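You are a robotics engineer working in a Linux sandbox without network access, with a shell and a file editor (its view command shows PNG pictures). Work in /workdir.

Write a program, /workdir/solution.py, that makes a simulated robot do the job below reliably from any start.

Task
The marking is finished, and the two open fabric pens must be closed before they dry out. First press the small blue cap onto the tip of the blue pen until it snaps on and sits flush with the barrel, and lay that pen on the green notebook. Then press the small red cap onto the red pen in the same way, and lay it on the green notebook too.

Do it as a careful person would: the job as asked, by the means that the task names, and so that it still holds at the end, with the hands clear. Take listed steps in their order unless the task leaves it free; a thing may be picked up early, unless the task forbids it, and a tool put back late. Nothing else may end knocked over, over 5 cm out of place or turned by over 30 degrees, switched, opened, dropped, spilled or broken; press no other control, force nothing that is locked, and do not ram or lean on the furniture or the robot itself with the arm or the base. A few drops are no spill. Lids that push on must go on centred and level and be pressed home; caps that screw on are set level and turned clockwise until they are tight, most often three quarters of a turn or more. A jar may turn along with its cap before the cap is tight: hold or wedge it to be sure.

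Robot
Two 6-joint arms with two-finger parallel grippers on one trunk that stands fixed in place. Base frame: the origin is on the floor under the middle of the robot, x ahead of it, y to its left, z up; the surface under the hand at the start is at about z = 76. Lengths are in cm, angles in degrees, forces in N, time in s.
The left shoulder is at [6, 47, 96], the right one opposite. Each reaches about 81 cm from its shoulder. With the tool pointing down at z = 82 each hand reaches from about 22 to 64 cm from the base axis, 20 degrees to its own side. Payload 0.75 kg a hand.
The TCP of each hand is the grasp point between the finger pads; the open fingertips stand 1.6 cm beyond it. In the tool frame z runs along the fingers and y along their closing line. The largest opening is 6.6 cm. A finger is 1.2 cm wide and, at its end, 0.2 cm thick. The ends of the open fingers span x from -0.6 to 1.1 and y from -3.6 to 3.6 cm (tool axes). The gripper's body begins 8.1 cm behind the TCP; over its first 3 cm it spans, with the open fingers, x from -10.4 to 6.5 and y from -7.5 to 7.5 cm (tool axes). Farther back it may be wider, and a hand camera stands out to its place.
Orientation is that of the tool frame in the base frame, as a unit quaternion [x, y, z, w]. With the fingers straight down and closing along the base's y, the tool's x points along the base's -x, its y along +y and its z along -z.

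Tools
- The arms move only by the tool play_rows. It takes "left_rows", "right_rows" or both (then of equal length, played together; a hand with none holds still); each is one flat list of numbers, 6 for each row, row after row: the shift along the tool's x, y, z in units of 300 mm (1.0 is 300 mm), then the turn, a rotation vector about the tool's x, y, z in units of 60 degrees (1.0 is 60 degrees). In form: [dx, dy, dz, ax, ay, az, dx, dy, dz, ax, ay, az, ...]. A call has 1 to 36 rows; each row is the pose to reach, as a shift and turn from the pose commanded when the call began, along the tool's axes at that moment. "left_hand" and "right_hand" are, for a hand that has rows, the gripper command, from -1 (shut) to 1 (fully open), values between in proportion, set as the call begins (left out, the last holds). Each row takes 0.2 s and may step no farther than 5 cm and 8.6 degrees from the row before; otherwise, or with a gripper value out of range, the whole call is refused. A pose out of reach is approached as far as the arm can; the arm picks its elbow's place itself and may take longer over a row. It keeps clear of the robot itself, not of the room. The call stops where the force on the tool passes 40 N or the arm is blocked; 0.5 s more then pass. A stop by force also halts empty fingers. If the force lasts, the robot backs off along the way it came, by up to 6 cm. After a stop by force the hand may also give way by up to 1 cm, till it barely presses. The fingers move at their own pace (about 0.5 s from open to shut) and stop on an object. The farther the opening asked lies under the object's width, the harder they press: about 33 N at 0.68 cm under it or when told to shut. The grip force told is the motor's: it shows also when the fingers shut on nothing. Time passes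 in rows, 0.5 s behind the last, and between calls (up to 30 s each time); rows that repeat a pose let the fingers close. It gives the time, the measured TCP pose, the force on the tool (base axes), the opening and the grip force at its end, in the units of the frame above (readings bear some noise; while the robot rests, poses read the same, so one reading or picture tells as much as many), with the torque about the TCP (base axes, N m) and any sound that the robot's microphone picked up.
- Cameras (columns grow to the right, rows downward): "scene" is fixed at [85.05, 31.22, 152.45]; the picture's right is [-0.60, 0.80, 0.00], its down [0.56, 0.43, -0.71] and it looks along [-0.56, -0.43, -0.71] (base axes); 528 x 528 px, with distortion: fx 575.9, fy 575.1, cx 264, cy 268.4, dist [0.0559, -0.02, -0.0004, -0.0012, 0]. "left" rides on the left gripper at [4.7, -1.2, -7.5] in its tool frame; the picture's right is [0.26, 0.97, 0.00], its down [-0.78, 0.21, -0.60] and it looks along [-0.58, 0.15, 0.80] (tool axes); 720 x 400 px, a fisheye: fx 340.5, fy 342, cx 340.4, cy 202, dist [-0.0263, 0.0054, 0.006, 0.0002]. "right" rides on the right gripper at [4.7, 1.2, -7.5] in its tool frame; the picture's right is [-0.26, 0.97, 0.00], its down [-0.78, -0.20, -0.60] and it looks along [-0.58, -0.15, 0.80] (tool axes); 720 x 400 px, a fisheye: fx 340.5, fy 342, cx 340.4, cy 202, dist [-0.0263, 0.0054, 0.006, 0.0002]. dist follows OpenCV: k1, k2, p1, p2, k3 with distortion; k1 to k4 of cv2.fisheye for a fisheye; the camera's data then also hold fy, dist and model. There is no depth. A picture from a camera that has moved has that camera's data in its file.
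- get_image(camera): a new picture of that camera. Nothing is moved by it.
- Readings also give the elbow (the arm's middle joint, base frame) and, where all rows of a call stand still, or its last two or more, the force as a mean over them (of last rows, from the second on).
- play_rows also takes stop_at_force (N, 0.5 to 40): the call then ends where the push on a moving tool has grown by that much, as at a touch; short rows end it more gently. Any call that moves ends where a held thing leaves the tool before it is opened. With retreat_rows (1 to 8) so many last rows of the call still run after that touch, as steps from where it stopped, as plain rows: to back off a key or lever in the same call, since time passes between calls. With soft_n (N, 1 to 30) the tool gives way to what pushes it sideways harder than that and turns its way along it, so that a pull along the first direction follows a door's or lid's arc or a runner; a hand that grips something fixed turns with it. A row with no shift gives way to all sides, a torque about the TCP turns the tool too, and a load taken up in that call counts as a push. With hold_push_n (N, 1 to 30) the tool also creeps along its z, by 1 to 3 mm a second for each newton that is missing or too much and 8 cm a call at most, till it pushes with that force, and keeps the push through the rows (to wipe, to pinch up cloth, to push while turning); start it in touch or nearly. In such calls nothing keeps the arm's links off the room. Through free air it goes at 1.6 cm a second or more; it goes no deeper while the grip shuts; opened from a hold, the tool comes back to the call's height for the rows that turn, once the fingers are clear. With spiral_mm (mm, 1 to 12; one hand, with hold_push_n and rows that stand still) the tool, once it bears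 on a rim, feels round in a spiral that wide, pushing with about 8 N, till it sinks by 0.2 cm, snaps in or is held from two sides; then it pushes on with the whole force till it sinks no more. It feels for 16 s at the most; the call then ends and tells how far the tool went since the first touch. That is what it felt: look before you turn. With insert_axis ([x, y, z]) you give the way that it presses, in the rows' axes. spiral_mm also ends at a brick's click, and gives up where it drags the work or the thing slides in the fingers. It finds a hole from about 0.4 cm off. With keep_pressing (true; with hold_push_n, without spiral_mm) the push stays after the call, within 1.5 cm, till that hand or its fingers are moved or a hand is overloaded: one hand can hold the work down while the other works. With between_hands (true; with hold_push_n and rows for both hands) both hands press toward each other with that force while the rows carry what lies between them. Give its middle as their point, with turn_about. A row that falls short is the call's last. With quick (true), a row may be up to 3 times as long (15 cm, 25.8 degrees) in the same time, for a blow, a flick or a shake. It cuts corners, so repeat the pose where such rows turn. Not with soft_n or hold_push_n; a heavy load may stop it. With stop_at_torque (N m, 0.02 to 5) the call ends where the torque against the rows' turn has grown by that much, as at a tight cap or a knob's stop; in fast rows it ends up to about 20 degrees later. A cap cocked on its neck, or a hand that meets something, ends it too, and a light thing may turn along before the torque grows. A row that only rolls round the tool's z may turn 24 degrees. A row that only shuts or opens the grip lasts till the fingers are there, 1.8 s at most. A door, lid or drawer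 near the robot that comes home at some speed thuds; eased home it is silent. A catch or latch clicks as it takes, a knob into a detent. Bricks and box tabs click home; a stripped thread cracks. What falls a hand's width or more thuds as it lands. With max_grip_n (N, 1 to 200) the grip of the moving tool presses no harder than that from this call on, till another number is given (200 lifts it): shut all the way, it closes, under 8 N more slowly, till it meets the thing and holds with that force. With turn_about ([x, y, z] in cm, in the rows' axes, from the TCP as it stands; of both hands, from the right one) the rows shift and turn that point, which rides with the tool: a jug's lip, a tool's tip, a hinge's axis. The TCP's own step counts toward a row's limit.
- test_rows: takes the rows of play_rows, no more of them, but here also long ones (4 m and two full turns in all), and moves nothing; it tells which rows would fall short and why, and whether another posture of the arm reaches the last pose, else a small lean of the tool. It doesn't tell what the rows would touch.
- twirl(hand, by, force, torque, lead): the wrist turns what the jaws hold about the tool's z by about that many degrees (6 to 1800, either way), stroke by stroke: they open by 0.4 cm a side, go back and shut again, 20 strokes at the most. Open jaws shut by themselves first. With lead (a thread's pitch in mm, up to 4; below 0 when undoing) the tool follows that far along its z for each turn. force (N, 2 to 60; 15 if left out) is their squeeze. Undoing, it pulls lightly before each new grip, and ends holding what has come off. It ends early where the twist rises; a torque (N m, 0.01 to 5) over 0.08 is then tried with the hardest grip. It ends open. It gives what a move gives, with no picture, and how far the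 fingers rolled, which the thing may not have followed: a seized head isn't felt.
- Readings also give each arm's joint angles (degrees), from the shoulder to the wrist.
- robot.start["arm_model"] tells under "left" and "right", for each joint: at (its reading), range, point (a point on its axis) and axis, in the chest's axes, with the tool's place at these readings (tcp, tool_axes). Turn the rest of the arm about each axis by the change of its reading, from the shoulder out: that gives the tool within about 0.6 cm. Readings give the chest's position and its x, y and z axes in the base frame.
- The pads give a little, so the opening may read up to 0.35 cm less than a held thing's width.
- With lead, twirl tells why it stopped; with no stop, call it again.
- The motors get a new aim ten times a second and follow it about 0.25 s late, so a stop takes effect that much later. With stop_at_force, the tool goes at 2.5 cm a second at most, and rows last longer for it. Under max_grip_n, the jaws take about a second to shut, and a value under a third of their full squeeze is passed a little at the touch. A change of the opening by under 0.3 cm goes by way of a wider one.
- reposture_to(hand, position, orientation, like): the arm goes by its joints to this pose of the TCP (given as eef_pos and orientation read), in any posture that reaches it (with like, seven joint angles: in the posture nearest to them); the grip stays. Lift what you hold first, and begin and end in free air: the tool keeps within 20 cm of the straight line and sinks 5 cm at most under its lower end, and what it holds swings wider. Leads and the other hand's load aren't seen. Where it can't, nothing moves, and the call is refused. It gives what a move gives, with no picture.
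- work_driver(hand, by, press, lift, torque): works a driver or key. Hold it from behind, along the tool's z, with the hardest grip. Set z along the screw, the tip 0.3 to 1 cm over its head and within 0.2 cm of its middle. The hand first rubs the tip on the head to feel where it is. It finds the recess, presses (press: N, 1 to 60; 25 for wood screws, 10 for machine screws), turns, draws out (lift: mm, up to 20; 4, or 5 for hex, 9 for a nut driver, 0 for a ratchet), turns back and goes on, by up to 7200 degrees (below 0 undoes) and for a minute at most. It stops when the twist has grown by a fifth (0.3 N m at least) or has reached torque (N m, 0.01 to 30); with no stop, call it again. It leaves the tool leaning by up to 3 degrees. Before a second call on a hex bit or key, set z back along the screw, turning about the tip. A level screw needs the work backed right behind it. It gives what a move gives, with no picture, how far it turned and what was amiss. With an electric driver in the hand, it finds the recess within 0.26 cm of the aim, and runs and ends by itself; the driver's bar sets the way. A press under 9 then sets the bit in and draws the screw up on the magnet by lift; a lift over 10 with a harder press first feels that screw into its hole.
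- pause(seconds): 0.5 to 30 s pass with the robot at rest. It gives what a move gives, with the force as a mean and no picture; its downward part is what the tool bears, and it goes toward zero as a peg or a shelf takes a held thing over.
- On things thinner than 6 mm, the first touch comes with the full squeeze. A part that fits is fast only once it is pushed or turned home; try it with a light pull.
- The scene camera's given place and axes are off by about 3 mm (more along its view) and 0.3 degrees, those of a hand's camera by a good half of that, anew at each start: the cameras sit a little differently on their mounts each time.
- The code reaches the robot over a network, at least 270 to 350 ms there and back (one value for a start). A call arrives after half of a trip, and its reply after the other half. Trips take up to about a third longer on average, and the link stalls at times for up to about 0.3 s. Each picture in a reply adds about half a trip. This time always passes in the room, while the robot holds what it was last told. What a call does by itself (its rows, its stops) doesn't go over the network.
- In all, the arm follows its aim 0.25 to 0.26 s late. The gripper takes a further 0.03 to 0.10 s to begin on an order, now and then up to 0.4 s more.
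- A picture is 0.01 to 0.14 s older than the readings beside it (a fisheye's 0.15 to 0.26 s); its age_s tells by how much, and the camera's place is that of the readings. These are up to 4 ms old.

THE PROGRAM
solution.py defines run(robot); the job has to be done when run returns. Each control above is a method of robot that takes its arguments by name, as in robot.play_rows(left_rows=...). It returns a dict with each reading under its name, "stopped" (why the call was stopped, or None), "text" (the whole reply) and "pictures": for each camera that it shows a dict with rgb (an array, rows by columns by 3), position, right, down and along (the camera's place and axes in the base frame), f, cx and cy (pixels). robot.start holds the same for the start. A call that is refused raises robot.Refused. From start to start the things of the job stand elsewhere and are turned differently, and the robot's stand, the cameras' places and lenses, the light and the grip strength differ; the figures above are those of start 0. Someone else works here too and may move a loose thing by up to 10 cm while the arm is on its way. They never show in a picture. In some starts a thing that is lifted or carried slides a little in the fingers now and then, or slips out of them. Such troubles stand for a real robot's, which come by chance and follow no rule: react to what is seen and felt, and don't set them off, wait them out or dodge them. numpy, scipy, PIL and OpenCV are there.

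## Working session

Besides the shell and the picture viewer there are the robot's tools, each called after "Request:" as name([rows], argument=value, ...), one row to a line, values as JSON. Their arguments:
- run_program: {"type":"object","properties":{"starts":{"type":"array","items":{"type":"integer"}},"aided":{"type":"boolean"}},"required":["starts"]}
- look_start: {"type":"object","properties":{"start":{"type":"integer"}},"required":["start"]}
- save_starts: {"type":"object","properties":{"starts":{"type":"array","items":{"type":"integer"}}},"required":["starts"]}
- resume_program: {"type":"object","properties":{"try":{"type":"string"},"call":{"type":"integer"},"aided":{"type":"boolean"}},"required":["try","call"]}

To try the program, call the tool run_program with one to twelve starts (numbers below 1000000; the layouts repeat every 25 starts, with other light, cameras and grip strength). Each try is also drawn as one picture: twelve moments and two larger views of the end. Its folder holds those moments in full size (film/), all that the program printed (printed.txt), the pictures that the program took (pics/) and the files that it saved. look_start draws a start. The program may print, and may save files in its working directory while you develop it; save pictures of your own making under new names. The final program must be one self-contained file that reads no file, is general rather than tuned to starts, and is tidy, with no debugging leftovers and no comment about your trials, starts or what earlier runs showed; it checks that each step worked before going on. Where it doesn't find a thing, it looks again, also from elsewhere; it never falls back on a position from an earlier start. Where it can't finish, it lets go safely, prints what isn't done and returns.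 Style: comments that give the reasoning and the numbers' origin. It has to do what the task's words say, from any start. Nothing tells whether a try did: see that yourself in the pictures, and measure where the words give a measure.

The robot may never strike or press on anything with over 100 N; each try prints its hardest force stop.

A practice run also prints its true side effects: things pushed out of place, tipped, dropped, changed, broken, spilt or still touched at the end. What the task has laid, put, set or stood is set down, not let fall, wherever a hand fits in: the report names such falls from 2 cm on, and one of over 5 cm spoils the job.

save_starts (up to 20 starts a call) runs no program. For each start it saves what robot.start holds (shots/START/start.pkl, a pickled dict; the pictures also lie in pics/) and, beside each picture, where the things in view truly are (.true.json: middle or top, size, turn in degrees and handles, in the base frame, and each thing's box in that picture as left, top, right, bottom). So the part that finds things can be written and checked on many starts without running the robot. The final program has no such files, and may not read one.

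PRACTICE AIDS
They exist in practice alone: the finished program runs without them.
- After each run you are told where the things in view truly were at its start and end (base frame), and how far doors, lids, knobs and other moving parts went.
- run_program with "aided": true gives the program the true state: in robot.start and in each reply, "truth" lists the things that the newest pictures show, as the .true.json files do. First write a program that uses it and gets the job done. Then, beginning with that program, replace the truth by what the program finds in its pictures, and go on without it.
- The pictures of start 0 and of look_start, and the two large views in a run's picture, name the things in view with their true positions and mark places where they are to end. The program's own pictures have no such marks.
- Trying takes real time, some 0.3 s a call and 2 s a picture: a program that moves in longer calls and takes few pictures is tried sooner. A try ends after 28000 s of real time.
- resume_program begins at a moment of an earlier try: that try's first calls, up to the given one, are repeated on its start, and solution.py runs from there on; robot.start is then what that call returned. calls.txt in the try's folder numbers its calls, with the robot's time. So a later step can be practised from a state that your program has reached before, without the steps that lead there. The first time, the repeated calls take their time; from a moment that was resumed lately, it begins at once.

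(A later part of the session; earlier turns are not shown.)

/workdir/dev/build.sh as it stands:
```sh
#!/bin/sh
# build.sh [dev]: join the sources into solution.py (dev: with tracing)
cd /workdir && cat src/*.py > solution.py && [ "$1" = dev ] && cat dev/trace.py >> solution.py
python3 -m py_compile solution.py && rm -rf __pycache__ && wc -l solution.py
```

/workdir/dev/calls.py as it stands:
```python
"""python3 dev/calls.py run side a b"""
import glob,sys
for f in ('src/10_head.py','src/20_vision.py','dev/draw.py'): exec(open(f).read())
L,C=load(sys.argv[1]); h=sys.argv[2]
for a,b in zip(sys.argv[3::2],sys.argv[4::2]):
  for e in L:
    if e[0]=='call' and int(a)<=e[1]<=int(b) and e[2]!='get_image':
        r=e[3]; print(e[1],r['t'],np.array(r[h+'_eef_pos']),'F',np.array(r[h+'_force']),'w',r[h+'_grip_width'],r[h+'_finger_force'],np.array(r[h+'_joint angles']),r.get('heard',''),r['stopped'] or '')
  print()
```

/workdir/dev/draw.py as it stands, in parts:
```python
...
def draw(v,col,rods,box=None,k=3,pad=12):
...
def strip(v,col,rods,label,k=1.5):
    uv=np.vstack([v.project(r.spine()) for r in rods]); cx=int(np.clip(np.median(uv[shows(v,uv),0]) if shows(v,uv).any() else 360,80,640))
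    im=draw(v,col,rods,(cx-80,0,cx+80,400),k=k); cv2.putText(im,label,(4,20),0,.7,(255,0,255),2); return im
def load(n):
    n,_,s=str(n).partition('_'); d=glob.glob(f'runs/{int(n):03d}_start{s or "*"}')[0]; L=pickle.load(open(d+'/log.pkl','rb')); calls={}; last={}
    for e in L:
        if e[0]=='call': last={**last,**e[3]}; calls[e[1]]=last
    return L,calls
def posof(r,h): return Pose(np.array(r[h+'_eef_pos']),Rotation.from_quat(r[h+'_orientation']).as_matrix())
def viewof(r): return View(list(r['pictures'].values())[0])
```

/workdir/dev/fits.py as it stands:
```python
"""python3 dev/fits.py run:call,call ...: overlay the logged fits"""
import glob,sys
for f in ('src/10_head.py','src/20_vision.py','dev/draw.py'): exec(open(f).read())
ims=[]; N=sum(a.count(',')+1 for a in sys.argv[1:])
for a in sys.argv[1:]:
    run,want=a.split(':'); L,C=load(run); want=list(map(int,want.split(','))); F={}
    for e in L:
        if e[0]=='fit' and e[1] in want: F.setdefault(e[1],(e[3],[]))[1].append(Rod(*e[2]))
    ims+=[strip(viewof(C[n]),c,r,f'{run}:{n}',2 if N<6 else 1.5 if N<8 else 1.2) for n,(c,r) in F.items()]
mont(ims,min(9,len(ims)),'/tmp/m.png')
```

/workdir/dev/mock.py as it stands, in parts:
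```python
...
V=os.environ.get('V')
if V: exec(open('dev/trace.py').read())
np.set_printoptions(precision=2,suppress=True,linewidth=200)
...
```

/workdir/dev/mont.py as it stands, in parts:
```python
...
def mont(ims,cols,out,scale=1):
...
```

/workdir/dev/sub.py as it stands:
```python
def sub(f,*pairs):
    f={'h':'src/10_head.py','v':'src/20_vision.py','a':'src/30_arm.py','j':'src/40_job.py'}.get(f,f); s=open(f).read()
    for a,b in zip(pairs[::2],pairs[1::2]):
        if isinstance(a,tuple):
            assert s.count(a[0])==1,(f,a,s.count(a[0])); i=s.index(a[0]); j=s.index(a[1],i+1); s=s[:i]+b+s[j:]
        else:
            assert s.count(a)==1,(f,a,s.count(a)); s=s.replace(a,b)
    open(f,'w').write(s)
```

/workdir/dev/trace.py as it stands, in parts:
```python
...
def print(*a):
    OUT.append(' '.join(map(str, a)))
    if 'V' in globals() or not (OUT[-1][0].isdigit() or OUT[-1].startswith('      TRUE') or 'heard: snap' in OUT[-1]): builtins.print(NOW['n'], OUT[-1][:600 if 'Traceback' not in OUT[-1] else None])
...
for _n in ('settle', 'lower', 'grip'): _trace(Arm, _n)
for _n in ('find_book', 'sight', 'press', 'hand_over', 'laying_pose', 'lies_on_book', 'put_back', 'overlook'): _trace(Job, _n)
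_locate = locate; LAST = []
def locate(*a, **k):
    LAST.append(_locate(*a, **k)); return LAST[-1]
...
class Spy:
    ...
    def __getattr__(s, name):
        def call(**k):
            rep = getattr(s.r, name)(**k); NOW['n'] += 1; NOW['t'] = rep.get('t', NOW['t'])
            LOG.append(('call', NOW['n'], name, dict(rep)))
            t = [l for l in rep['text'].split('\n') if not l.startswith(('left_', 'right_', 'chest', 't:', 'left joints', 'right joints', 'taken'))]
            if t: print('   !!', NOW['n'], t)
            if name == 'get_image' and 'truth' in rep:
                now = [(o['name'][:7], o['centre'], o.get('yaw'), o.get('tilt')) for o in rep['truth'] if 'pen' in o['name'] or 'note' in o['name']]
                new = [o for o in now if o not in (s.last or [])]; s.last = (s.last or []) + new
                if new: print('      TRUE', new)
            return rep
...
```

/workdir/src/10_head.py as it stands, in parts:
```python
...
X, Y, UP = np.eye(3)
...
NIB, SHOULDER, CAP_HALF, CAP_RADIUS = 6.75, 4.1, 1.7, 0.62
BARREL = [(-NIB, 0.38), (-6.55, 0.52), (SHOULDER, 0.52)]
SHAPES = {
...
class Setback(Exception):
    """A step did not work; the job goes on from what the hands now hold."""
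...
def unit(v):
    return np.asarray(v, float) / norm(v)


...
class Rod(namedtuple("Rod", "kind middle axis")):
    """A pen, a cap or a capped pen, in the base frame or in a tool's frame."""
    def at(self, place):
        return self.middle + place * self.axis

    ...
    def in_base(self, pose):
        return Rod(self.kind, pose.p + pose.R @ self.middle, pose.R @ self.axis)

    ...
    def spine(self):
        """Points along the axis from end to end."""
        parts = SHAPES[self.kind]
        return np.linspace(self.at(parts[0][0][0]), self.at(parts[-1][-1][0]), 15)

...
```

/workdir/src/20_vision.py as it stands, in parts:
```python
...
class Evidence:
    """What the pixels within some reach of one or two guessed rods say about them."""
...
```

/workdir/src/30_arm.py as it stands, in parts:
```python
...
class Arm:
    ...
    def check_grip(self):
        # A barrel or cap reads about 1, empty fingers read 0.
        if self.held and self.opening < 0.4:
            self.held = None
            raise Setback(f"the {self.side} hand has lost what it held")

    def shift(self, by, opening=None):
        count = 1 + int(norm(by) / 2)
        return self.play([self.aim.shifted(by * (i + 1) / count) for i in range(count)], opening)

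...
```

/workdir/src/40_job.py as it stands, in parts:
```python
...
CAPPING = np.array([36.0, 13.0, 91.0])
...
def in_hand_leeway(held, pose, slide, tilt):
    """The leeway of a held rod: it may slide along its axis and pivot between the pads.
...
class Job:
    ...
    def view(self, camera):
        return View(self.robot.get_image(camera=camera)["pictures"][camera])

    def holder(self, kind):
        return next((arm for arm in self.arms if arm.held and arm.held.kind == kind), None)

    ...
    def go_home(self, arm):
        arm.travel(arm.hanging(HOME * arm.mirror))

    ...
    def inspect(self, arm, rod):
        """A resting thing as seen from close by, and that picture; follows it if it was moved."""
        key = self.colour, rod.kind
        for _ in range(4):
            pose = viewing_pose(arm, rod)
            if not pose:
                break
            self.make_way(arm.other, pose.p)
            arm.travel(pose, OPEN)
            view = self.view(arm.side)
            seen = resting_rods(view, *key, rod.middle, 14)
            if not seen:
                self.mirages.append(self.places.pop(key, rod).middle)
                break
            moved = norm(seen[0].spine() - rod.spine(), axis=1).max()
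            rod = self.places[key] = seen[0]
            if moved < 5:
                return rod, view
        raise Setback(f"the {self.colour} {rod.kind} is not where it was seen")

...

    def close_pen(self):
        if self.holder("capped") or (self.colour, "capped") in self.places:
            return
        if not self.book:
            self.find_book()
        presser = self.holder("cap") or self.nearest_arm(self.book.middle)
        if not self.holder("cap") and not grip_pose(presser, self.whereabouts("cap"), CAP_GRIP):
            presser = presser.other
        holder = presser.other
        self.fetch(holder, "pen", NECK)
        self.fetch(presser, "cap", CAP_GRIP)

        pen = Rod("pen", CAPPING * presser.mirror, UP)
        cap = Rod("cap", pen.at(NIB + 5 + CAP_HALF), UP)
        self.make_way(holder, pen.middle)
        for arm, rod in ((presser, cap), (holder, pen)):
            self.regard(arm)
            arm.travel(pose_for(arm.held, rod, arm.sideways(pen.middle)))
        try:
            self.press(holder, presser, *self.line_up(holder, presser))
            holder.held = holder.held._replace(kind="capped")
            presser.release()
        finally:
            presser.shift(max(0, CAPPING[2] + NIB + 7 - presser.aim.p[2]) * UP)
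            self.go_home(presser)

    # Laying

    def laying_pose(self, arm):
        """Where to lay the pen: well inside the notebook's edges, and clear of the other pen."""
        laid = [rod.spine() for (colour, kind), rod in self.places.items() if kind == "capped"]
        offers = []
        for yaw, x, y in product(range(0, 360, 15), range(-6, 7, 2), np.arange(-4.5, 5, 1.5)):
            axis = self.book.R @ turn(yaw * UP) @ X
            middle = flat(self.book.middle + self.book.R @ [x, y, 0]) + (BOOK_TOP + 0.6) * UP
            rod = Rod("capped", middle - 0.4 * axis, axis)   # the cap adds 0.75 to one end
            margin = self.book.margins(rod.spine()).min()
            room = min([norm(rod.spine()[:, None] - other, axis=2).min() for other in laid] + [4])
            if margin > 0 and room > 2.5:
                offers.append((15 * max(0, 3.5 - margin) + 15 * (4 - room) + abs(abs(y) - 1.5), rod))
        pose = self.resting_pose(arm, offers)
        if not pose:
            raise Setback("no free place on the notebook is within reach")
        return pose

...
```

```bash
cd /workdir && cat > dev/t_capped.py <<'EOF'
"""python3 dev/t_capped.py run_start ...: does a held pen show its cap?"""
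import glob,re,sys
for f in sorted(glob.glob('src/*.py'))+['dev/draw.py']: exec(open(f).read())
ims=[]
def rod(s):
    k,a,b=re.match(r'([a-z]+)\[([^]]*)\]\[([^]]*)\]',s).groups(); return Rod(k,np.array(a.split(),float),unit(np.array(b.split(),float)))
for run in sys.argv[1:]:
    L,C=load(run); n,s=run.split('_'); d=f'runs/{int(n):03d}_start{s}/'; lines=list(open(d+'trace.txt')); paired={int(l.split()[0])-1 for l in lines if 'paired_match' in l}
    for l in lines:
        if 'resting_rods' in l: col=l.split()[4]
        if 'held_match' not in l: continue
        n=int(l.split()[0]); held=rod(l.split(' ',4)[4])
        if held.kind=='cap' or n in paired: continue
        v=viewof(C[n]); side=list(C[n]['pictures'])[0]; P=posof(C[n],side)
        e=Evidence(v,col,[held._replace(kind='capped').in_base(P)],1.0)
        M=[locate(e,held._replace(kind=k).in_base(P),in_hand_leeway(held,P,.4,4)) for k in('pen','capped')]
        print(run,n,side,col,held.kind,' '.join(f'{m.cost:.1f}' for m in M),f'{M[0].cost-M[1].cost:.1f}')
        ims.append(strip(v,col,[M[held.kind=='capped'].rod],f'{run}:{n}',1))
mont(ims[:20],10,'/tmp/m.png')
EOF
python3 dev/t_capped.py 10_4 10_6 10_7
```

```text
10_4 29 left blue pen 90.0 104.6 -14.6
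10_4 67 left blue capped 123.5 94.9 28.5
10_4 81 right blue capped 62.9 63.2 -0.3
10_4 149 left red pen 40.3 55.3 -15.0
10_4 179 left red capped 94.3 74.0 20.3
10_4 192 right red capped 35.5 35.7 -0.1
10_4 230 right red capped 41.2 40.3 0.9
10_6 37 left blue pen 39.7 53.9 -14.1
10_6 63 left blue capped 104.0 93.6 10.4
10_6 76 right blue capped 90.3 86.5 3.8
10_6 137 left red pen 51.1 64.6 -13.4
10_6 169 left red capped 124.8 110.8 14.0
10_6 182 right red capped 63.4 62.0 1.4
10_7 35 left blue pen 110.0 124.8 -14.8
10_7 62 left blue capped 114.7 97.2 17.6
10_7 75 right blue capped 79.7 74.7 5.0
10_7 127 left red pen 90.6 102.8 -12.3
10_7 154 left red capped 109.6 90.2 19.4
10_7 166 right red capped 69.5 65.0 4.5
```

View /tmp/m.png

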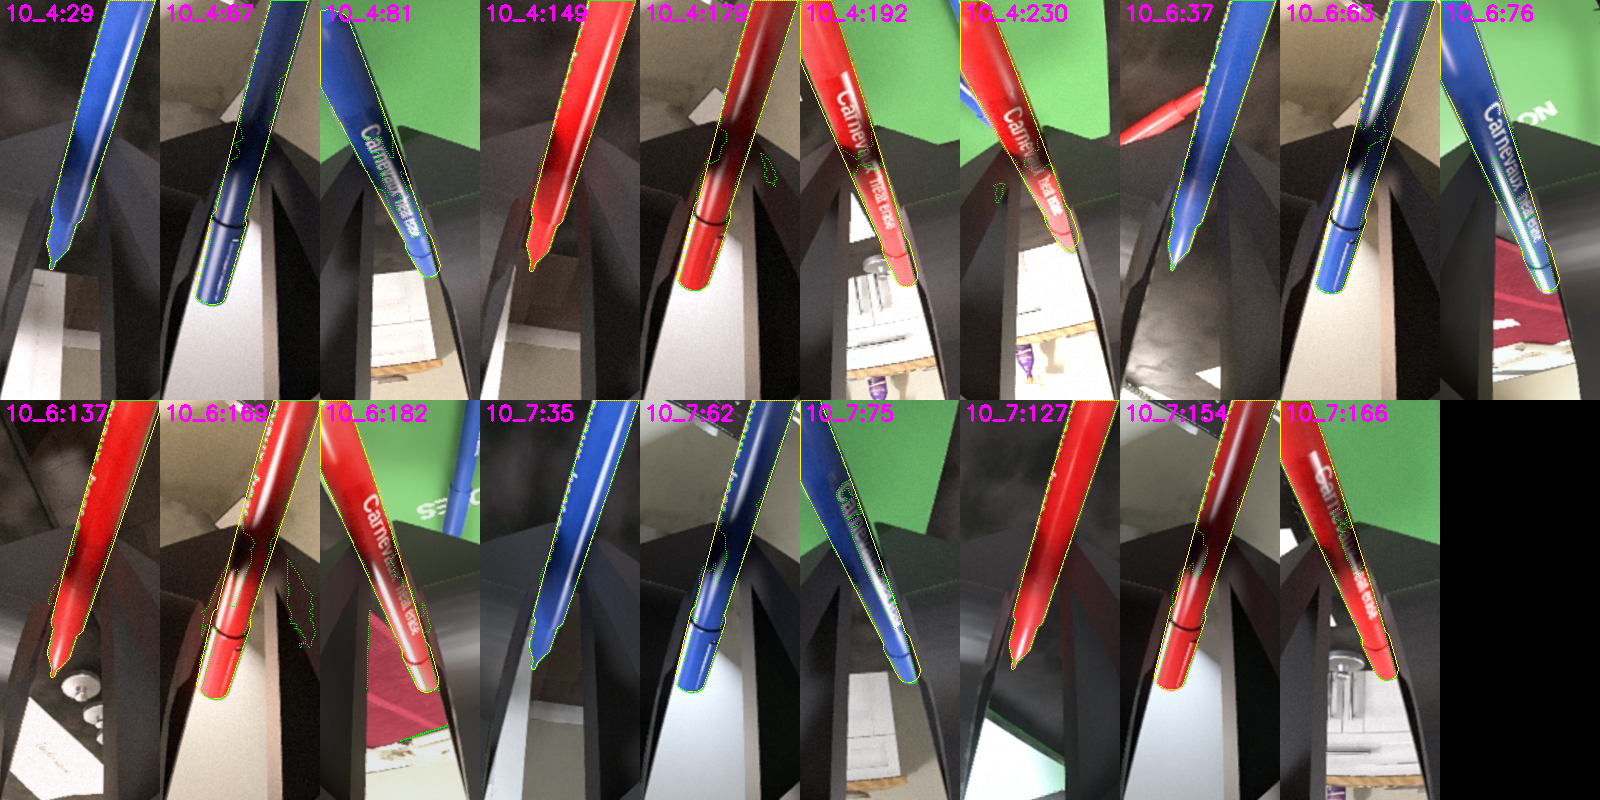

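```bash
cd /workdir && cat > /tmp/ed.py <<'EOF'
exec(open('dev/sub.py').read())
sub('j','''            presser.shift(max(0, CAPPING[2] + NIB + 7 - presser.aim.p[2]) * UP)
            self.go_home(presser)
''','''            presser.shift(max(0, CAPPING[2] + NIB + 7 - presser.aim.p[2]) * UP)
            self.go_home(presser)
        if not self.wears_cap(holder):
            holder.held = holder.held._replace(kind="pen")
            raise Setback("the cap has not stayed on the pen")
''',
'''    def close_pen(self):
''','''    def wears_cap(self, arm):
        """Whether the held pen's outline fits better with a cap than without."""
        arm.check_grip()
        pens = [arm.held._replace(kind=kind).in_base(arm.pose) for kind in ("capped", "pen")]
        evidence = Evidence(self.view(arm.side), self.colour, pens[:1], 1.0)
        capped, bare = (locate(evidence, pen, in_hand_leeway(arm.held, arm.pose, 0.6, 6)) for pen in pens)
        return capped.cost < bare.cost

    def close_pen(self):
''',
'''            moved = norm(seen[0].spine() - rod.spine(), axis=1).max()
''','''            if rod.kind == "capped" and seen[0].axis @ rod.axis < 0:   # both its ends look alike
                seen[0] = Rod("capped", seen[0].at(2 * CAPPED_MIDDLE), -seen[0].axis)
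            moved = norm(seen[0].spine() - rod.spine(), axis=1).max()
''',
'''range(-6, 7, 2), np.arange(-4.5, 5, 1.5)):''','''range(-4, 5, 2), range(-5, 6)):''',
'''middle - 0.4 * axis, axis)   # the cap adds 0.75 to one end''','''middle - CAPPED_MIDDLE * axis, axis)''',
'''+ abs(abs(y) - 1.5), rod))''','''+ 4 * abs(abs(y) - 2), rod))''')
sub('h','''BARREL = [''','''CAPPED_MIDDLE = (SHOULDER + 2 * CAP_HALF - NIB) / 2
BARREL = [''')
sub('dev/trace.py',"'lies_on_book',","'lies_on_book', 'wears_cap',")
EOF
python3 /tmp/ed.py && dev/build.sh dev && (time python3 dev/mock.py 0 5 & time python3 dev/t_scene.py | tail -50; wait)
```

```text
1200 solution.py
shots/2 0.8s ['FALSE blue cap [39.33 -8.87 76.52] 0.99 0.94', "MISSING blue {'blue fabric pen'}"]
shots/4 0.7s ['FALSE red pen [  84.77 -133.56   76.54] 0.89 0.62']
shots/8 0.5s ['blue blue fabric pen as pen [-0.02 -1.   -0.04] 1.00 0.92', 'blue pen cap as cap [ 0.74 -0.68  0.02] 0.99 0.66', 'FALSE red cap [ 52.6  -73.34  76.57] 0.97 0.54', 'FALSE red pen [ 56.07 -87.72  76.42] 0.93 0.50', 'FALSE red cap [ 74.77 -87.02  76.62] 0.98 0.79', 'FALSE red pen [  76.47 -119.81   76.54] 0.84 0.67']
shots/9 0.7s ['blue blue fabric pen as pen [-0.06 -1.    0.01] 1.00 0.91', 'blue pen cap as cap [-0.7   0.72  0.01] 0.99 0.93', 'FALSE red cap [ 53.98 -74.94  76.77] 0.87 0.54', 'FALSE red cap [ 78.37 -91.4   76.48] 0.93 0.51']
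shots/10 0.3s ['blue pen cap as cap [-0.87  0.5  -0.  ] 0.99 0.70']
shots/17 0.5s ['blue blue fabric pen as pen [-0.06 -1.   -0.  ] 1.00 0.92', 'blue pen cap as cap [ 0.61 -0.79  0.02] 0.99 0.76']
shots/29 0.3s ['blue pen cap as cap [-0.54 -0.84  0.01] 0.99 0.78']
shots/33 0.7s ['blue blue fabric pen as pen [-0.07 -1.    0.02] 1.00 0.92', 'blue pen cap as cap [ 0.68 -0.73  0.03] 0.99 0.75', 'FALSE red cap [  77.28 -137.86   76.48] 0.89 0.54']
[0.63 1.   0.95] [1.62 1.   1.  ] [0.08 0.98 0.66]
===== 0
FELL ('blue', 'pen') 1.4476036934368466
FELL ('red', 'pen') 1.4741787301937705
Both pens are capped and lie on the notebook.
OK t 237 calls 123 pics 36 [3.4, 3.5]
===== 5
FELL ('blue', 'pen') 1.4351593058020455
FELL ('red', 'pen') 1.4146746442108054
Both pens are capped and lie on the notebook.
OK t 296 calls 142 pics 42 [3.1, 3.4]
real	0m19.245s
user	0m15.991s
sys	0m0.357s

real	0m36.662s
user	0m44.508s
sys	0m0.552s
```

Request:
run_program(starts=[2,3,5,8,9,10], aided=true)

```text
start 2: the program ran to its end; ended at 294 s after 187 calls; force stops 0; side effects: none; picture: runs/011_start2/film.png
truly, at the start (base frame, cm): blue fabric pen middle [41.3, 13.7, 76.5], turned -3.0 degrees; notebook middle [52.5, -16.3, 76.7], turned 87.0 degrees; red fabric pen middle [33.3, 13.7, 76.5], turned -3.0 degrees; pen cap middle [31.0, -7.0, 77.7], turned -90.0 degrees; pen cap middle [37.0, -7.0, 77.7], turned -90.0 degrees; pattern weight middle [59.0, 23.5, 77.5], turned -90.0 degrees; pocket welt piece middle [67.0, -12.0, 76.1], its own corners [[58.0, -7.0, 76.0], [58.0, -17.0, 76.0], [76.0, -17.0, 76.1], [76.0, -7.0, 76.0]], 100% lying open
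truly, at the end (base frame, cm): blue fabric pen middle [52.8, -15.2, 77.9], turned -111.0 degrees; notebook middle [52.6, -16.3, 76.7], turned 87.0 degrees; red fabric pen middle [52.8, -19.6, 77.9], turned -111.0 degrees; pen cap middle [58.3, -21.6, 78.0], turned -111.0 degrees; pen cap middle [58.2, -17.2, 78.0], turned -111.0 degrees; pattern weight middle [66.5, 23.7, 77.5], turned -70.0 degrees
185 Both pens are capped and lie on the notebook.

start 3: the program ran to its end; ended at 274 s after 181 calls; force stops 0; side effects: none; picture: runs/011_start3/film.png
truly, at the start (base frame, cm): blue fabric pen middle [41.3, 8.7, 76.5], turned -3.0 degrees; notebook middle [53.4, -20.6, 76.7], turned -74.0 degrees; red fabric pen middle [33.3, 8.7, 76.5], turned -3.0 degrees; pen cap middle [37.0, -12.0, 77.7], turned -90.0 degrees; pen cap middle [31.0, -12.0, 77.7], turned -90.0 degrees; pocket welt piece middle [67.0, -17.0, 76.1], its own corners [[58.0, -12.0, 76.0], [58.0, -22.0, 76.0], [76.0, -22.0, 76.1], [76.0, -12.0, 76.0]], 100% lying open; pattern weight middle [59.0, 18.5, 77.5], turned -90.0 degrees
truly, at the end (base frame, cm): blue fabric pen middle [52.7, -22.7, 77.9], turned -57.0 degrees; notebook middle [53.2, -20.7, 76.7], turned -74.0 degrees; red fabric pen middle [51.8, -18.3, 77.9], turned -55.0 degrees; pen cap middle [57.3, -19.2, 78.0], turned -56.0 degrees; pen cap middle [56.4, -14.9, 78.0], turned -57.0 degrees; pattern weight middle [59.0, 18.5, 77.5], turned -90.0 degrees; pattern weight middle [66.5, 18.7, 77.5], turned -70.0 degrees
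179 Both pens are capped and lie on the notebook.

start 5: the program ran to its end; ended at 38 s after 26 calls; force stops 0; side effects: none; picture: runs/011_start5/film.png
truly, at the start (base frame, cm): blue fabric pen middle [74.2, -40.7, 76.5], turned -48.0 degrees; notebook middle [63.6, -68.2, 76.7], turned -128.0 degrees; red fabric pen middle [68.6, -35.0, 76.5], turned -48.0 degrees; pen cap middle [52.3, -48.1, 77.7], turned -135.0 degrees; pen cap middle [56.6, -52.3, 77.7], turned -135.0 degrees
truly, at the end (base frame, cm): blue fabric pen middle [80.5, -37.6, 76.5], turned -47.0 degrees; notebook middle [63.6, -68.2, 76.7], turned -128.0 degrees; red fabric pen middle [68.6, -35.0, 76.5], turned -48.0 degrees; pen cap middle [52.3, -48.1, 77.7], turned -135.0 degrees; pen cap middle [56.6, -52.3, 77.7], turned -135.0 degrees
6 Trying again: the blue pen is not before the right hand.
12 Trying again: the right hand cannot reach the pen.
14 Trying again: the right hand cannot reach the pen.
16 Trying again: the right hand cannot reach the pen.
18 Trying again: the right hand cannot reach the pen.
20 Trying again: the right hand cannot reach the pen.
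22 Trying again: the right hand cannot reach the pen.
24 Giving up: the right hand cannot reach the pen. Not done: cap the blue pen; lay the blue pen on the notebook; cap the red pen; lay the red pen on the notebook; see that the blue pen still lies there.

start 8: the program ran to its end; ended at 250 s after 139 calls; force stops 0; side effects: none; picture: runs/011_start8/film.png
truly, at the start (base frame, cm): blue fabric pen middle [41.3, 13.7, 76.5], turned -3.0 degrees; notebook middle [50.0, -15.3, 76.7], turned -92.0 degrees; red fabric pen middle [33.3, 13.7, 76.5], turned -3.0 degrees; pen cap middle [31.0, -7.0, 77.7], turned -90.0 degrees; pen cap middle [37.0, -7.0, 77.7], turned -90.0 degrees; pattern weight middle [59.0, 23.5, 77.5], turned -90.0 degrees; pocket welt piece middle [67.0, -12.0, 76.1], its own corners [[58.0, -7.0, 76.0], [58.0, -17.0, 76.0], [76.0, -17.0, 76.1], [76.0, -7.0, 76.0]], 100% lying open; pattern weight middle [66.5, 23.7, 77.5], turned -70.0 degrees
truly, at the end (base frame, cm): blue fabric pen middle [39.9, 14.2, 76.6], turned 0.0 degrees; notebook middle [50.0, -15.3, 76.7], turned -92.0 degrees; red fabric pen middle [33.3, 13.7, 76.5], turned -3.0 degrees; pen cap middle [40.0, 20.0, 76.6], turned 0.0 degrees; pen cap middle [31.0, -7.0, 77.7], turned -90.0 degrees; pattern weight middle [66.5, 23.7, 77.5], turned -70.0 degrees
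67 Trying again: the blue capped is not before the right hand.
74 Trying again: the blue capped is not before the right hand.
81 Trying again: the blue capped is not before the right hand.
88 Trying again: the blue capped is not before the right hand.
95 Trying again: the blue capped is not before the right hand.
102 Trying again: the blue capped is not before the right hand.
109 Trying again: the blue capped is not before the right hand.
116 Giving up: the blue capped is not before the right hand. Not done: lay the blue pen on the notebook; cap the red pen; lay the red pen on the notebook; see that the blue pen still lies there.

start 9: the program ran to its end; ended at 345 s after 219 calls; force stops 1, the hardest at 40 N; side effects: none; picture: runs/011_start9/film.png
truly, at the start (base frame, cm): blue fabric pen middle [41.3, 13.7, 76.5], turned -3.0 degrees; notebook middle [48.0, -17.6, 76.7], turned -95.0 degrees; red fabric pen middle [33.3, 13.7, 76.5], turned -3.0 degrees; pen cap middle [31.0, -7.0, 77.7], turned -90.0 degrees; pen cap middle [37.0, -7.0, 77.7], turned -90.0 degrees; pattern weight middle [59.0, 23.5, 77.5], turned -90.0 degrees; pocket welt piece middle [67.0, -12.0, 76.1], its own corners [[58.0, -7.0, 76.0], [58.0, -17.0, 76.0], [76.0, -17.0, 76.1], [76.0, -7.0, 76.0]], 100% lying open; pattern weight middle [66.5, 23.7, 77.5], turned -70.0 degrees
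truly, at the end (base frame, cm): blue fabric pen middle [49.5, -19.2, 77.9], turned -9.0 degrees; notebook middle [48.2, -17.4, 76.6], turned -95.0 degrees; red fabric pen middle [43.6, -17.7, 77.9], turned -26.0 degrees; pen cap middle [45.6, -12.3, 77.9], turned 162.0 degrees; pen cap middle [50.3, -13.5, 77.9], turned -9.0 degrees; pattern weight middle [66.5, 23.7, 77.5], turned -70.0 degrees
far: 1, the hardest at 40 N']
165    !! 165 ['stops so far: 1, the hardest at 40 N']
166    !! 166 ['stops so far: 1, the hardest at 40 N']
167    !! 167 ['stops so far: 1, the hardest at 40 N']
168    !! 168 ['stops so far: 1, the hardest at 40 N']
170    !! 170 ['stops so far: 1, the hardest at 40 N']
171    !! 171 ['stops so far: 1, the hardest at 40 N']
172    !! 172 ['stops so far: 1, the hardest at 40 N']
173    !! 173 ['stops so far: 1, the hardest at 40 N']
174    !! 174 ['stops so far: 1, the hardest at 40 N']
176    !! 176 ['stops so far: 1, the hardest at 40 N']
178    !! 178 ['stops so far: 1, the hardest at 40 N']
179    !! 179 ['stops so far: 1, the hardest at 40 N']
181    !! 181 ['stops so far: 1, the hardest at 40 N']
183    !! 183 ['stops so far: 1, the hardest at 40 N']
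184    !! 184 ['stops so far: 1, the hardest at 40 N']
185    !! 185 ['stops so far: 1, the hardest at 40 N']
186    !! 186 ['stops so far: 1, the hardest at 40 N']
187    !! 187 ['stops so far: 1, the hardest at 40 N']
188    !! 188 ['stops so far: 1, the hardest at 40 N']
189    !! 189 ['stops so far: 1, the hardest at 40 N']
193    !! 193 ['stops so far: 1, the hardest at 40 N']
195    !! 195 ['stops so far: 1, the hardest at 40 N']
196    !! 196 ['stops so far: 1, the hardest at 40 N']
197    !! 197 ['stops so far: 1, the hardest at 40 N']
198    !! 198 ['stops so far: 1, the hardest at 40 N']
199    !! 199 ['stops so far: 1, the hardest at 40 N']
200    !! 200 ['stops so far: 1, the hardest at 40 N']
201    !! 201 ['stops so far: 1, the hardest at 40 N']
202    !! 202 ['stops so far: 1, the hardest at 40 N']
203    !! 203 ['stops so far: 1, the hardest at 40 N']
204    !! 204 ['stops so far: 1, the hardest at 40 N']
205    !! 205 ['stops so far: 1, the hardest at 40 N']
206    !! 206 ['stops so far: 1, the hardest at 40 N']
207    !! 207 ['stops so far: 1, the hardest at 40 N']
208    !! 208 ['stops so far: 1, the hardest at 40 N']
209    !! 209 ['stops so far: 1, the hardest at 40 N']
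210    !! 210 ['stops so far: 1, the hardest at 40 N']
211    !! 211 ['stops so far: 1, the hardest at 40 N']
212    !! 212 ['stops so far: 1, the hardest at 40 N']
213    !! 213 ['stops so far: 1, the hardest at 40 N']
214    !! 214 ['stops so far: 1, the hardest at 40 N']
216    !! 216 ['stops so far: 1, the hardest at 40 N']
217 Both pens are capped and lie on the notebook.
218    !! 218 ['stops so far: 1, the hardest at 40 N']
219    !! 219 ['stops so far: 1, the hardest at 40 N']

start 10: the program ran to its end; ended at 378 s after 243 calls; force stops 0; side effects: none; picture: runs/011_start10/film.png
truly, at the start (base frame, cm): blue fabric pen middle [46.3, 8.7, 76.5], turned -3.0 degrees; notebook middle [55.6, -20.6, 76.7], turned 98.0 degrees; red fabric pen middle [38.3, 8.7, 76.5], turned -3.0 degrees; pen cap middle [42.0, -12.0, 77.7], turned -90.0 degrees; pen cap middle [36.0, -12.0, 77.7], turned -90.0 degrees; pattern weight middle [64.0, 18.5, 77.5], turned -90.0 degrees; pattern weight middle [71.5, 18.7, 77.5], turned -70.0 degrees; pocket welt piece middle [72.0, -17.0, 76.1], its own corners [[63.0, -12.0, 76.0], [63.0, -22.0, 76.0], [81.0, -22.0, 76.1], [81.0, -12.0, 76.0]], 100% lying open
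truly, at the end (base frame, cm): blue fabric pen middle [45.4, 8.9, 76.5], turned 0.0 degrees; notebook middle [55.6, -20.6, 76.7], turned 98.0 degrees; red fabric pen middle [38.3, 8.7, 76.5], turned -3.0 degrees; pen cap middle [36.0, -12.0, 77.7], turned -90.0 degrees; pen cap middle [41.9, -12.5, 77.7], turned -86.0 degrees; pattern weight middle [64.0, 18.5, 77.5], turned -90.0 degrees
46 Trying again: the nib has met the cap's rim.
63 Trying again: the nib has met the cap's rim.
84 Trying again: the nib has met the cap's rim.
104 Trying again: the nib has met the cap's rim.
128 Trying again: the nib has met the cap's rim.
153 Trying again: the nib has met the cap's rim.
176 Trying again: the nib has met the cap's rim.
202 Giving up: the nib has met the cap's rim. Not done: cap the blue pen; lay the blue pen on the notebook; cap the red pen; lay the red pen on the notebook; see that the blue pen still lies there.
```

```bash
cd /workdir && sed -i "s/'right joints', 'taken'))/'right joints', 'taken', 'stops so far'))/" dev/trace.py && grep -v "stops so far" runs/011_start10/trace.txt | cut -c1-330 | sed -n 1,75p
```

```text
0 0s resting_rods view0 blue pen [37.  0. 96.] 65 -> [pen[47.09  9.29 76.52][ 0.05  1.   -0.  ]] 
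0 0s resting_rods view0 blue cap [47.09  9.29 76.52] 65 -> [cap[ 42.59 -11.41  76.53][-0.87  0.5  -0.  ]] 
0 0s resting_rods view0 red pen [ 42.59 -11.41  76.53] 65 -> [pen[39.1   9.32 76.53][0.05 1.   0.01]] 
0 0s resting_rods view0 red cap [ 42.59 -11.41  76.53] 65 -> [cap[ 36.85 -11.57  77.7 ][0.01 0.01 1.  ]] 
      TRUE [('blue fa', [46.3, 8.7, 76.5], -3.0, 90), ('noteboo', [55.6, -20.6, 76.7], 98.0, 0), ('red fab', [38.3, 8.7, 76.5], -3.0, 90), ('pen cap', [42.0, -12.0, 77.7], -90.0, 0), ('pen cap', [36.0, -12.0, 77.7], -90.0, 0)]
1 0s find_book  -> None [ 56.31 -19.79  76.85] [21.24 15.01]
3 4s resting_rods view3 blue pen [47.09  9.29 76.52] 14 -> [pen[46.09  8.77 76.72][ 0.06  1.   -0.02]] 
4 7s settle left P[46.21 10.91 80.09]z[ 0.  0. -1.]x[-0.06 -1.    0.  ] -> None  at [46.4  10.85 80.07] lead [-0.19  0.06 -0.68]
5 7s sight  left pen[46.09  8.77 76.72][ 0.06  1.   -0.02] 0.60 -> pen[46.1   8.63 76.73][ 0.06  1.   -0.01] a1.00 f0.98
6 10s settle left P[46.22 10.78 79.61]z[ 0.  0. -1.]x[-0.06 -1.    0.  ] -> None  at [46.21 10.81 79.59] lead [-0.19  0.03 -0.67]
13 18s lower left -> True  at [46.18 10.8  77.74] lead [-0.19  0.03 -0.67]
14 20s grip left pen[46.1   8.63 76.73][ 0.06  1.   -0.01] -> None  held pen[2.15 0.   1.  ][-1.    0.    0.01] w0.91
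      TRUE [('blue fa', [40.4, 16.9, 81.7], -37.0, 64)]
18 29s resting_rods view18 blue cap [ 42.59 -11.41  76.53] 14 -> [cap[ 41.72 -12.92  77.96][-0.    0.03  1.  ]] 
19 32s settle right P[ 41.9  -12.72  82.06]z[ 0.  0. -1.]x[-0.72 -0.69  0.  ] -> None  at [ 42.18 -12.48  81.94] lead [-0.28 -0.24 -0.58]
      TRUE [('blue fa', [40.4, 17.0, 81.7], -37.0, 64)]
20 32s sight  right cap[ 41.72 -12.92  77.96][-0.    0.03  1.  ] 0.60 -> cap[ 41.72 -12.94  78.03][-0.01  0.02  1.  ] a1.00 f0.99
21 35s settle right P[ 41.9  -12.75  79.63]z[ 0.  0. -1.]x[-0.72 -0.69  0.  ] -> None  at [ 41.82 -12.89  79.62] lead [-0.2  -0.11 -0.57]
22 36s grip right cap[ 41.72 -12.94  78.03][-0.01  0.02  1.  ] -> None  held cap[0.12 0.   1.54][-0.01  0.   -1.  ] w1.07
      TRUE [('blue fa', [40.4, 17.0, 81.8], -37.0, 64), ('pen cap', [41.5, -12.5, 83.3], -87.0, 3)]
24 38s held_match view24 cap[0.12 0.   1.54][-0.01  0.   -1.  ] -> [cap[0.03 0.1  1.53][ 0.  0. -1.] a1.00 f0.84 c32.6, False] gain 0.3
      TRUE [('blue fa', [40.4, 17.0, 81.9], -37.0, 64), ('pen cap', [36.5, -12.1, 102.6], -82.0, 1)]
26 41s held_match view26 pen[2.15 0.   1.  ][-1.    0.    0.01] -> [pen[2.08 0.07 1.81][-0.93  0.01 -0.36] a1.00 f0.91 c65.2, True] gain 20.7
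      TRUE [('blue fa', [35.4, -13.5, 91.5], -65.0, 7), ('pen cap', [37.1, -10.9, 102.5], -82.0, 1)]
30 47s paired_match 1.40 -> [-1.08 -1.21  0.31 -0.07  0.03  0.  ] a0.92 f0.20 a0.87 f0.94 OFF [2.36 1.87 0.1 ] gap 2.94 ang [ 3.71 -6.34  0.43]
      TRUE [('blue fa', [35.4, -13.6, 91.6], -65.0, 7), ('pen cap', [35.9, -11.4, 102.0], -83.0, 7)]
33 51s paired_match 1.40 -> [-1.01 -1.34  0.3  -0.02  0.05  0.  ] a0.97 f0.51 a0.95 f0.78 OFF [ 1.17  1.15 -0.07] gap 2.65 ang [-1.27 -1.8   0.11]
35 58s settle right P[ 34.63 -13.23 102.52]z[ 0.06 -0.14 -0.99]x[-0.67 -0.74  0.06] -> None  at [ 34.61 -13.3  102.46] lead [ 0.05 -0.19  0.2 ]
      TRUE [('blue fa', [35.4, -13.6, 91.2], -65.0, 7), ('pen cap', [34.9, -12.8, 100.5], -82.0, 9)]
37 58s paired_match 0.40 -> [-1.21 -1.11  0.35 -0.04  0.08  0.  ] a0.99 f0.57 a1.00 f0.79 OFF [ 0.1  -0.22  0.04] gap 1.48 ang [ 0.53  1.85 -0.24]
38 62s settle right P[ 34.5  -13.23 102.16]z[ 0.07 -0.12 -0.99]x[-0.67 -0.74  0.04] -> None  at [ 34.54 -13.23 102.19] lead [ 0.01 -0.19  0.17]
      TRUE [('blue fa', [35.4, -13.7, 91.2], -65.0, 7), ('pen cap', [34.8, -12.7, 100.3], -82.0, 8)]
40 62s paired_match 0.40 -> [-1.32 -0.97  0.26 -0.06  0.1   0.  ] a0.99 f0.55 a1.00 f0.74 OFF [ 0.08 -0.11  0.02] gap 1.25 ang [ 0.85  1.2  -0.11]
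44 69s press  left right [-0.08  0.13  0.99] 1.25 RAISED Setback("the nib has met the cap's rim")
Trying again: the nib has met the cap's rim.
      TRUE [('blue fa', [28.3, 16.4, 88.4], -53.0, 60), ('pen cap', [30.4, -29.2, 95.6], -95.0, 1)]
48 76s held_match view48 cap[0.12 0.   1.54][-0.01  0.   -1.  ] -> [cap[0.09 0.11 1.62][-0.  0. -1.] a1.00 f0.75 c47.3, False] gain 0.4
      TRUE [('blue fa', [28.3, 16.4, 88.4], -52.0, 60), ('pen cap', [36.2, -12.2, 104.3], -82.0, 1)]
50 79s held_match view50 pen[2.08 0.07 1.81][-0.93  0.01 -0.36] -> [pen[2.17 0.02 1.95][-0.93  0.01 -0.38] a1.00 f0.87 c54.7, False] gain 1.3
      TRUE [('blue fa', [35.5, -13.6, 91.5], -65.0, 8), ('pen cap', [37.2, -10.9, 102.4], -82.0, 1)]
54 84s paired_match 1.40 -> [-1.05 -1.22  0.29 -0.07  0.03  0.  ] a0.92 f0.20 a0.93 f0.89 OFF [2.52 1.64 0.1 ] gap 3.06 ang [ 4.57 -8.61  0.76]
55 89s settle right P[ 34.45 -13.15 102.31]z[ 0.1  -0.14 -0.99]x[-0.68 -0.73  0.04] -> None  at [ 34.4  -13.14 102.18] lead [ 0.06 -0.19  0.3 ]
      TRUE [('blue fa', [35.5, -13.7, 91.4], -65.0, 8), ('pen cap', [34.8, -12.6, 100.3], -83.0, 10)]
57 89s paired_match 0.40 -> [-1.22 -1.15  0.35 -0.04  0.08  0.  ] a1.00 f0.56 a1.00 f0.78 OFF [ 0.   -0.16  0.03] gap 1.00 ang [-0.37  0.59 -0.13]
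61 95s press  left right [-0.08  0.16  0.98] 1.00 RAISED Setback("the nib has met the cap's rim")
Trying again: the nib has met the cap's rim.
      TRUE [('blue fa', [28.3, 16.3, 88.3], -53.0, 60), ('pen cap', [30.4, -29.2, 95.7], -95.0, 0)]
65 102s held_match view65 cap[0.12 0.   1.54][-0.01  0.   -1.  ] -> [cap[0.11 0.07 1.65][-0.  0. -1.] a1.00 f0.75 c29.6, False] gain 0.6
      TRUE [('blue fa', [28.3, 16.3, 88.4], -53.0, 60), ('pen cap', [36.3, -12.3, 104.3], -82.0, 1)]
67 105s held_match view67 pen[2.08 0.07 1.81][-0.93  0.01 -0.36] -> [pen[2.17 0.04 1.95][-0.93  0.01 -0.37] a1.00 f0.87 c59.7, False] gain 1.2
      TRUE [('pen cap', [37.3, -11.0, 102.4], -82.0, 1)]
71 111s paired_match 1.40 -> [-1.06 -1.35  0.33 -0.05  0.04  0.  ] a0.92 f0.20 a0.95 f0.91 OFF [2.52 1.67 0.04] gap 2.99 ang [ 3.5  -8.6   0.65]
      TRUE [('blue fa', [35.5, -13.7, 91.5], -65.0, 8), ('pen cap', [35.8, -11.5, 102.4], -83.0, 9)]
      TRUE [('pen cap', [35.8, -11.4, 102.4], -83.0, 9)]
74 115s paired_match 1.40 -> [-1.07 -1.29  0.28 -0.02  0.06  0.  ] a0.96 f0.39 a0.98 f0.83 OFF [ 1.07  0.81 -0.04] gap 3.22 ang [-0.95 -1.14  0.09]
76 122s settle right P[ 34.59 -13.05 102.4 ]z[ 0.06 -0.16 -0.98]x[-0.67 -0.74  0.08] -> None  at [ 34.53 -13.08 102.53] lead [-0.01 -0.21  0.33]
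      TRUE [('pen cap', [34.8, -12.6, 100.5], -82.0, 10)]
78 122s paired_match 0.40 -> [-1.25 -1.1   0.31 -0.04  0.09  0.  ] a1.00 f0.59 a0.99 f0.80 OFF [ 0.05 -0.14  0.02] gap 1.39 ang [ 0.59  1.48 -0.2 ]
82 128s press  left right [-0.08  0.15  0.99] 1.39 RAISED Setback("the nib has met the cap's rim")
Trying again: the nib has met the cap's rim.
      TRUE [('blue fa', [28.4, 16.2, 88.4], -53.0, 60), ('pen cap', [30.5, -29.2, 95.7], -95.0, 0)]
86 135s held_match view86 cap[0.12 0.   1.54][-0.01  0.   -1.  ] -> [cap[0.11 0.08 1.64][-0.  0. -1.] a1.00 f0.72 c48.2, False] gain 0.5
      TRUE [('blue fa', [28.4, 16.3, 88.4], -53.0, 60), ('pen cap', [36.3, -12.2, 104.2], -82.0, 1)]
88 138s held_match view88 pen[2.08 0.07 1.81][-0.93  0.01 -0.36] -> [pen[2.18 0.06 1.94][-0.93  0.01 -0.37] a1.00 f0.88 c64.1, False] gain 1.4
      TRUE [('pen cap', [37.3, -11.0, 102.4], -82.0, 2)]
92 143s paired_match 1.40 -> [-1.06 -1.29  0.32 -0.06  0.03  0.  ] a0.92 f0.17 a0.91 f0.95 OFF [2.48 1.75 0.08] gap 2.96 ang [ 3.65 -7.95  0.55]
      TRUE [('blue fa', [35.5, -13.7, 91.6], -65.0, 8), ('pen cap', [35.8, -11.5, 102.6], -83.0, 8)]
95 147s paired_match 1.40 -> [-1.07 -1.3   0.34 -0.03  0.06  0.  ] a0.96 f0.39 a0.98 f0.83 OFF [ 1.12  0.78 -0.03] gap 3.27 ang [-1.46 -2.34  0.18]
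96 151s settle right P[ 34.54 -13.05 102.45]z[ 0.06 -0.17 -0.98]x[-0.67 -0.73  0.09] -> None  at [ 34.56 -13.06 102.38] lead [-0.02 -0.2   0.4 ]
      TRUE [('blue fa', [35.4, -13.8, 91.6], -65.0, 9), ('pen cap', [34.9, -12.6, 100.4], -82.0, 10)]
98 151s paired_match 0.40 -> [-1.28 -1.1   0.43 -0.04  0.09  0.  ] a1.00 f0.57 a1.00 f0.80 OFF [ 0.07 -0.06  0.01] gap 0.97 ang [ 0.95  1.55 -0.2 ]
102 158s press  left right [-0.08  0.15  0.98] 0.97 RAISED Setback("the nib has met the cap's rim")
Trying again: the nib has met the cap's rim.
      TRUE [('blue fa', [28.2, 16.3, 88.5], -53.0, 60), ('pen cap', [30.4, -29.3, 95.7], -95.0, 0)]
106 164s held_match view106 cap[0.12 0.   1.54][-0.01  0.   -1.  ] -> [cap[0.1  0.09 1.63][-0.  0. -1.] a1.00 f0.72 c47.0, False] gain 0.5
```

```bash
cd /workdir && python3 dev/fits.py 11_10:39,40,56,57,98 && python3 dev/calls.py 11_10 right 38 45 55 62 && python3 dev/calls.py 11_10 left 38 45 55 62; grep -h "press\|paired" runs/011_start[23]/trace.txt | cut -c1-250
```

```text
38 62.5 [ 34.54 -13.23 102.19] F [7.  9.3 5.2] w 1.07 24.7 [53.5 19.   0.  71.9 -8.1 92.8  4.8]  
41 65.5 [ 34.6  -13.23 101.7 ] F [ 9.4 14.   9.7] w 1.07 24.5 [53.3 19.   0.  72.8 -8.  91.7  4.8]  
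42 66.6 [ 34.68 -13.26 101.5 ] F [ 8.5 12.4 11.4] w 1.07 25.4 [53.2 18.9  0.  73.5 -8.  90.9  4.8]  
43 67.6 [ 34.69 -13.26 101.19] F [ 7.7 14.1 12. ] w 1.07 24.9 [53.2 18.6  0.  74.5 -7.9 89.7  5. ]  
44 68.6 [ 34.7  -13.26 100.92] F [ 7.8 12.9 14.1] w 1.07 25.0 [53.1 18.3  0.  75.3 -7.8 88.8  5. ]  
45 70.1 [ 34.54 -13.54 104.47] F [-8.6 -8.8 -7.2] w 1.07 25.0 [53.2 18.4  0.  68.5 -8.  96.5  4.3]  

55 89.0 [ 34.4  -13.14 102.18] F [ 7.3 11.4  7.1] w 1.07 25.2 [54.4 19.3  0.  71.8 -9.7 93.1  6.2]  
58 92.1 [ 34.51 -13.18 101.79] F [ 9.3 13.9  9.7] w 1.07 24.6 [54.2 19.2  0.  72.6 -9.7 92.2  6.3]  
59 93.2 [ 34.52 -13.22 101.49] F [ 9.2 14.  11. ] w 1.07 24.7 [54.2 18.9  0.  73.6 -9.6 91.1  6.4]  
60 94.2 [ 34.54 -13.22 101.27] F [ 8.9 14.2 12.5] w 1.07 25.1 [54.1 18.6  0.  74.4 -9.6 90.2  6.5]  
61 95.3 [ 34.59 -13.23 100.99] F [ 8.4 13.8 14.2] w 1.07 25.2 [54.  18.4  0.  75.2 -9.5 89.2  6.6]  
62 96.7 [ 34.45 -13.52 104.4 ] F [ -8.3 -10.7  -8.2] w 1.07 25.2 [54.  18.5  0.  68.7 -9.7 96.6  5.6]  

38 62.5 [ 35.58 -12.06  93.44] F [-1.4  3.6  1. ] w 0.9 24.8 [ 63.6  35.4   0.   87.2   3.1 -10.7  -3.6]  
41 65.5 [ 35.59 -12.06  93.43] F [-0.6  3.  -0.8] w 0.9 25.5 [ 63.6  35.4   0.   87.2   3.1 -10.8  -3.6]  
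42 66.6 [ 35.55 -12.04  93.17] F [-1.4  2.7 -1.8] w 0.9 24.5 [ 63.6  35.6   0.   87.2   3.1 -10.8  -3.6]  
43 67.6 [ 35.56 -12.02  92.89] F [ 0.1  1.5 -2.5] w 0.9 25.3 [ 63.6  35.8   0.   87.2   3.1 -10.7  -3.7]  
44 68.6 [ 35.55 -11.97  92.6 ] F [ 0.7 -0.2 -4.9] w 0.9 24.5 [ 63.6  36.    0.   87.3   3.1 -10.6  -3.8]  
45 70.1 [ 35.52 -11.98  92.58] F [-0.6  0.7 -2.2] w 0.9 25.1 [ 63.6  36.    0.   87.3   3.1 -10.6  -3.8]  

55 89.0 [ 35.63 -12.    93.71] F [-3.7  9.5  1.9] w 0.9 24.6 [ 63.4  35.    0.   87.3   1.4 -10.7  -1.9]  
58 92.1 [ 35.65 -11.98  93.31] F [-2.6  7.1 -0.1] w 0.9 25.0 [ 63.4  35.4   0.   87.3   1.5 -10.7  -1.9]  
59 93.2 [ 35.65 -11.97  93.  ] F [-2.4  4.4 -2.4] w 0.9 24.7 [ 63.4  35.7   0.   87.3   1.5 -10.7  -2.1]  
60 94.2 [ 35.61 -11.92  92.78] F [-0.6  4.2 -3. ] w 0.9 24.5 [ 63.4  35.8   0.   87.3   1.5 -10.6  -2.2]  
61 95.3 [ 35.62 -11.92  92.5 ] F [-1.2  1.3 -3.9] w 0.9 25.1 [ 63.4  36.1   0.   87.3   1.5 -10.5  -2.2]  
62 96.7 [ 35.58 -11.94  92.49] F [-1.   2.5 -1.7] w 0.9 24.9 [ 63.4  36.1   0.   87.3   1.5 -10.5  -2.3]  

33 53s paired_match 1.40 -> [ 1.55  0.99 -0.5  -0.01  0.08  0.  ] a0.96 f0.34 a0.97 f0.75 OFF [-0.63  0.15 -0.02] gap 4.02 ang [ 1.2  -4.36  0.17]
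37 60s paired_match 0.40 -> [ 1.4   1.21 -0.3  -0.03  0.12  0.  ] a0.99 f0.54 a1.00 f0.77 OFF [ 0.04  0.03 -0.  ] gap 0.84 ang [ 0.96  0.75 -0.07]
49 75s press  left right [-0.01  0.08  1.  ] 0.84 -> None 
124 195s paired_match 1.40 -> [ 1.52  0.35  0.44 -0.04  0.06  0.  ] a0.97 f0.42 a0.90 f0.76 OFF [-0.35  0.36 -0.06] gap 3.22 ang [ 1.42 -8.38  0.33]
128 202s paired_match 0.40 -> [ 1.63  0.68  0.27 -0.04  0.11  0.  ] a0.99 f0.46 a1.00 f0.74 OFF [-0.35 -0.18  0.01] gap 1.42 ang [ 2.39  2.12 -0.24]
132 209s paired_match 0.40 -> [ 1.56  0.74  0.23 -0.05  0.12  0.  ] a0.99 f0.59 a0.99 f0.79 OFF [ 0.08  0.05 -0.  ] gap 1.26 ang [ 0.74  0.77 -0.07]
145 225s press  left right [-0.04  0.12  0.99] 1.26 -> None 
32 50s paired_match 1.40 -> [0.5  0.68 0.11 0.05 0.   0.  ] a0.98 f0.52 a0.94 f0.83 OFF [ 0.3   0.54 -0.02] gap 3.18 ang [-2.88 -0.08  0.09]
36 57s paired_match 0.40 -> [0.52 0.63 0.18 0.05 0.02 0.  ] a0.99 f0.59 a0.99 f0.81 OFF [-0.08  0.11  0.  ] gap 1.09 ang [ 1.41  2.38 -0.16]
48 72s press  left right [0.06 0.   1.  ] 1.09 -> None 
123 187s paired_match 1.40 -> [0.7  0.48 0.51 0.03 0.01 0.  ] a0.98 f0.67 a0.94 f0.82 OFF [ 0.35  0.34 -0.02] gap 2.59 ang [-0.55 -2.41  0.08]
127 194s paired_match 0.40 -> [0.64 0.35 0.59 0.04 0.03 0.  ] a0.99 f0.70 a0.99 f0.78 OFF [-0.11  0.06 -0.  ] gap 1.13 ang [-0.15  0.    0.  ]
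139 208s press  left right [0.03 0.07 1.  ] 1.13 -> None 
```

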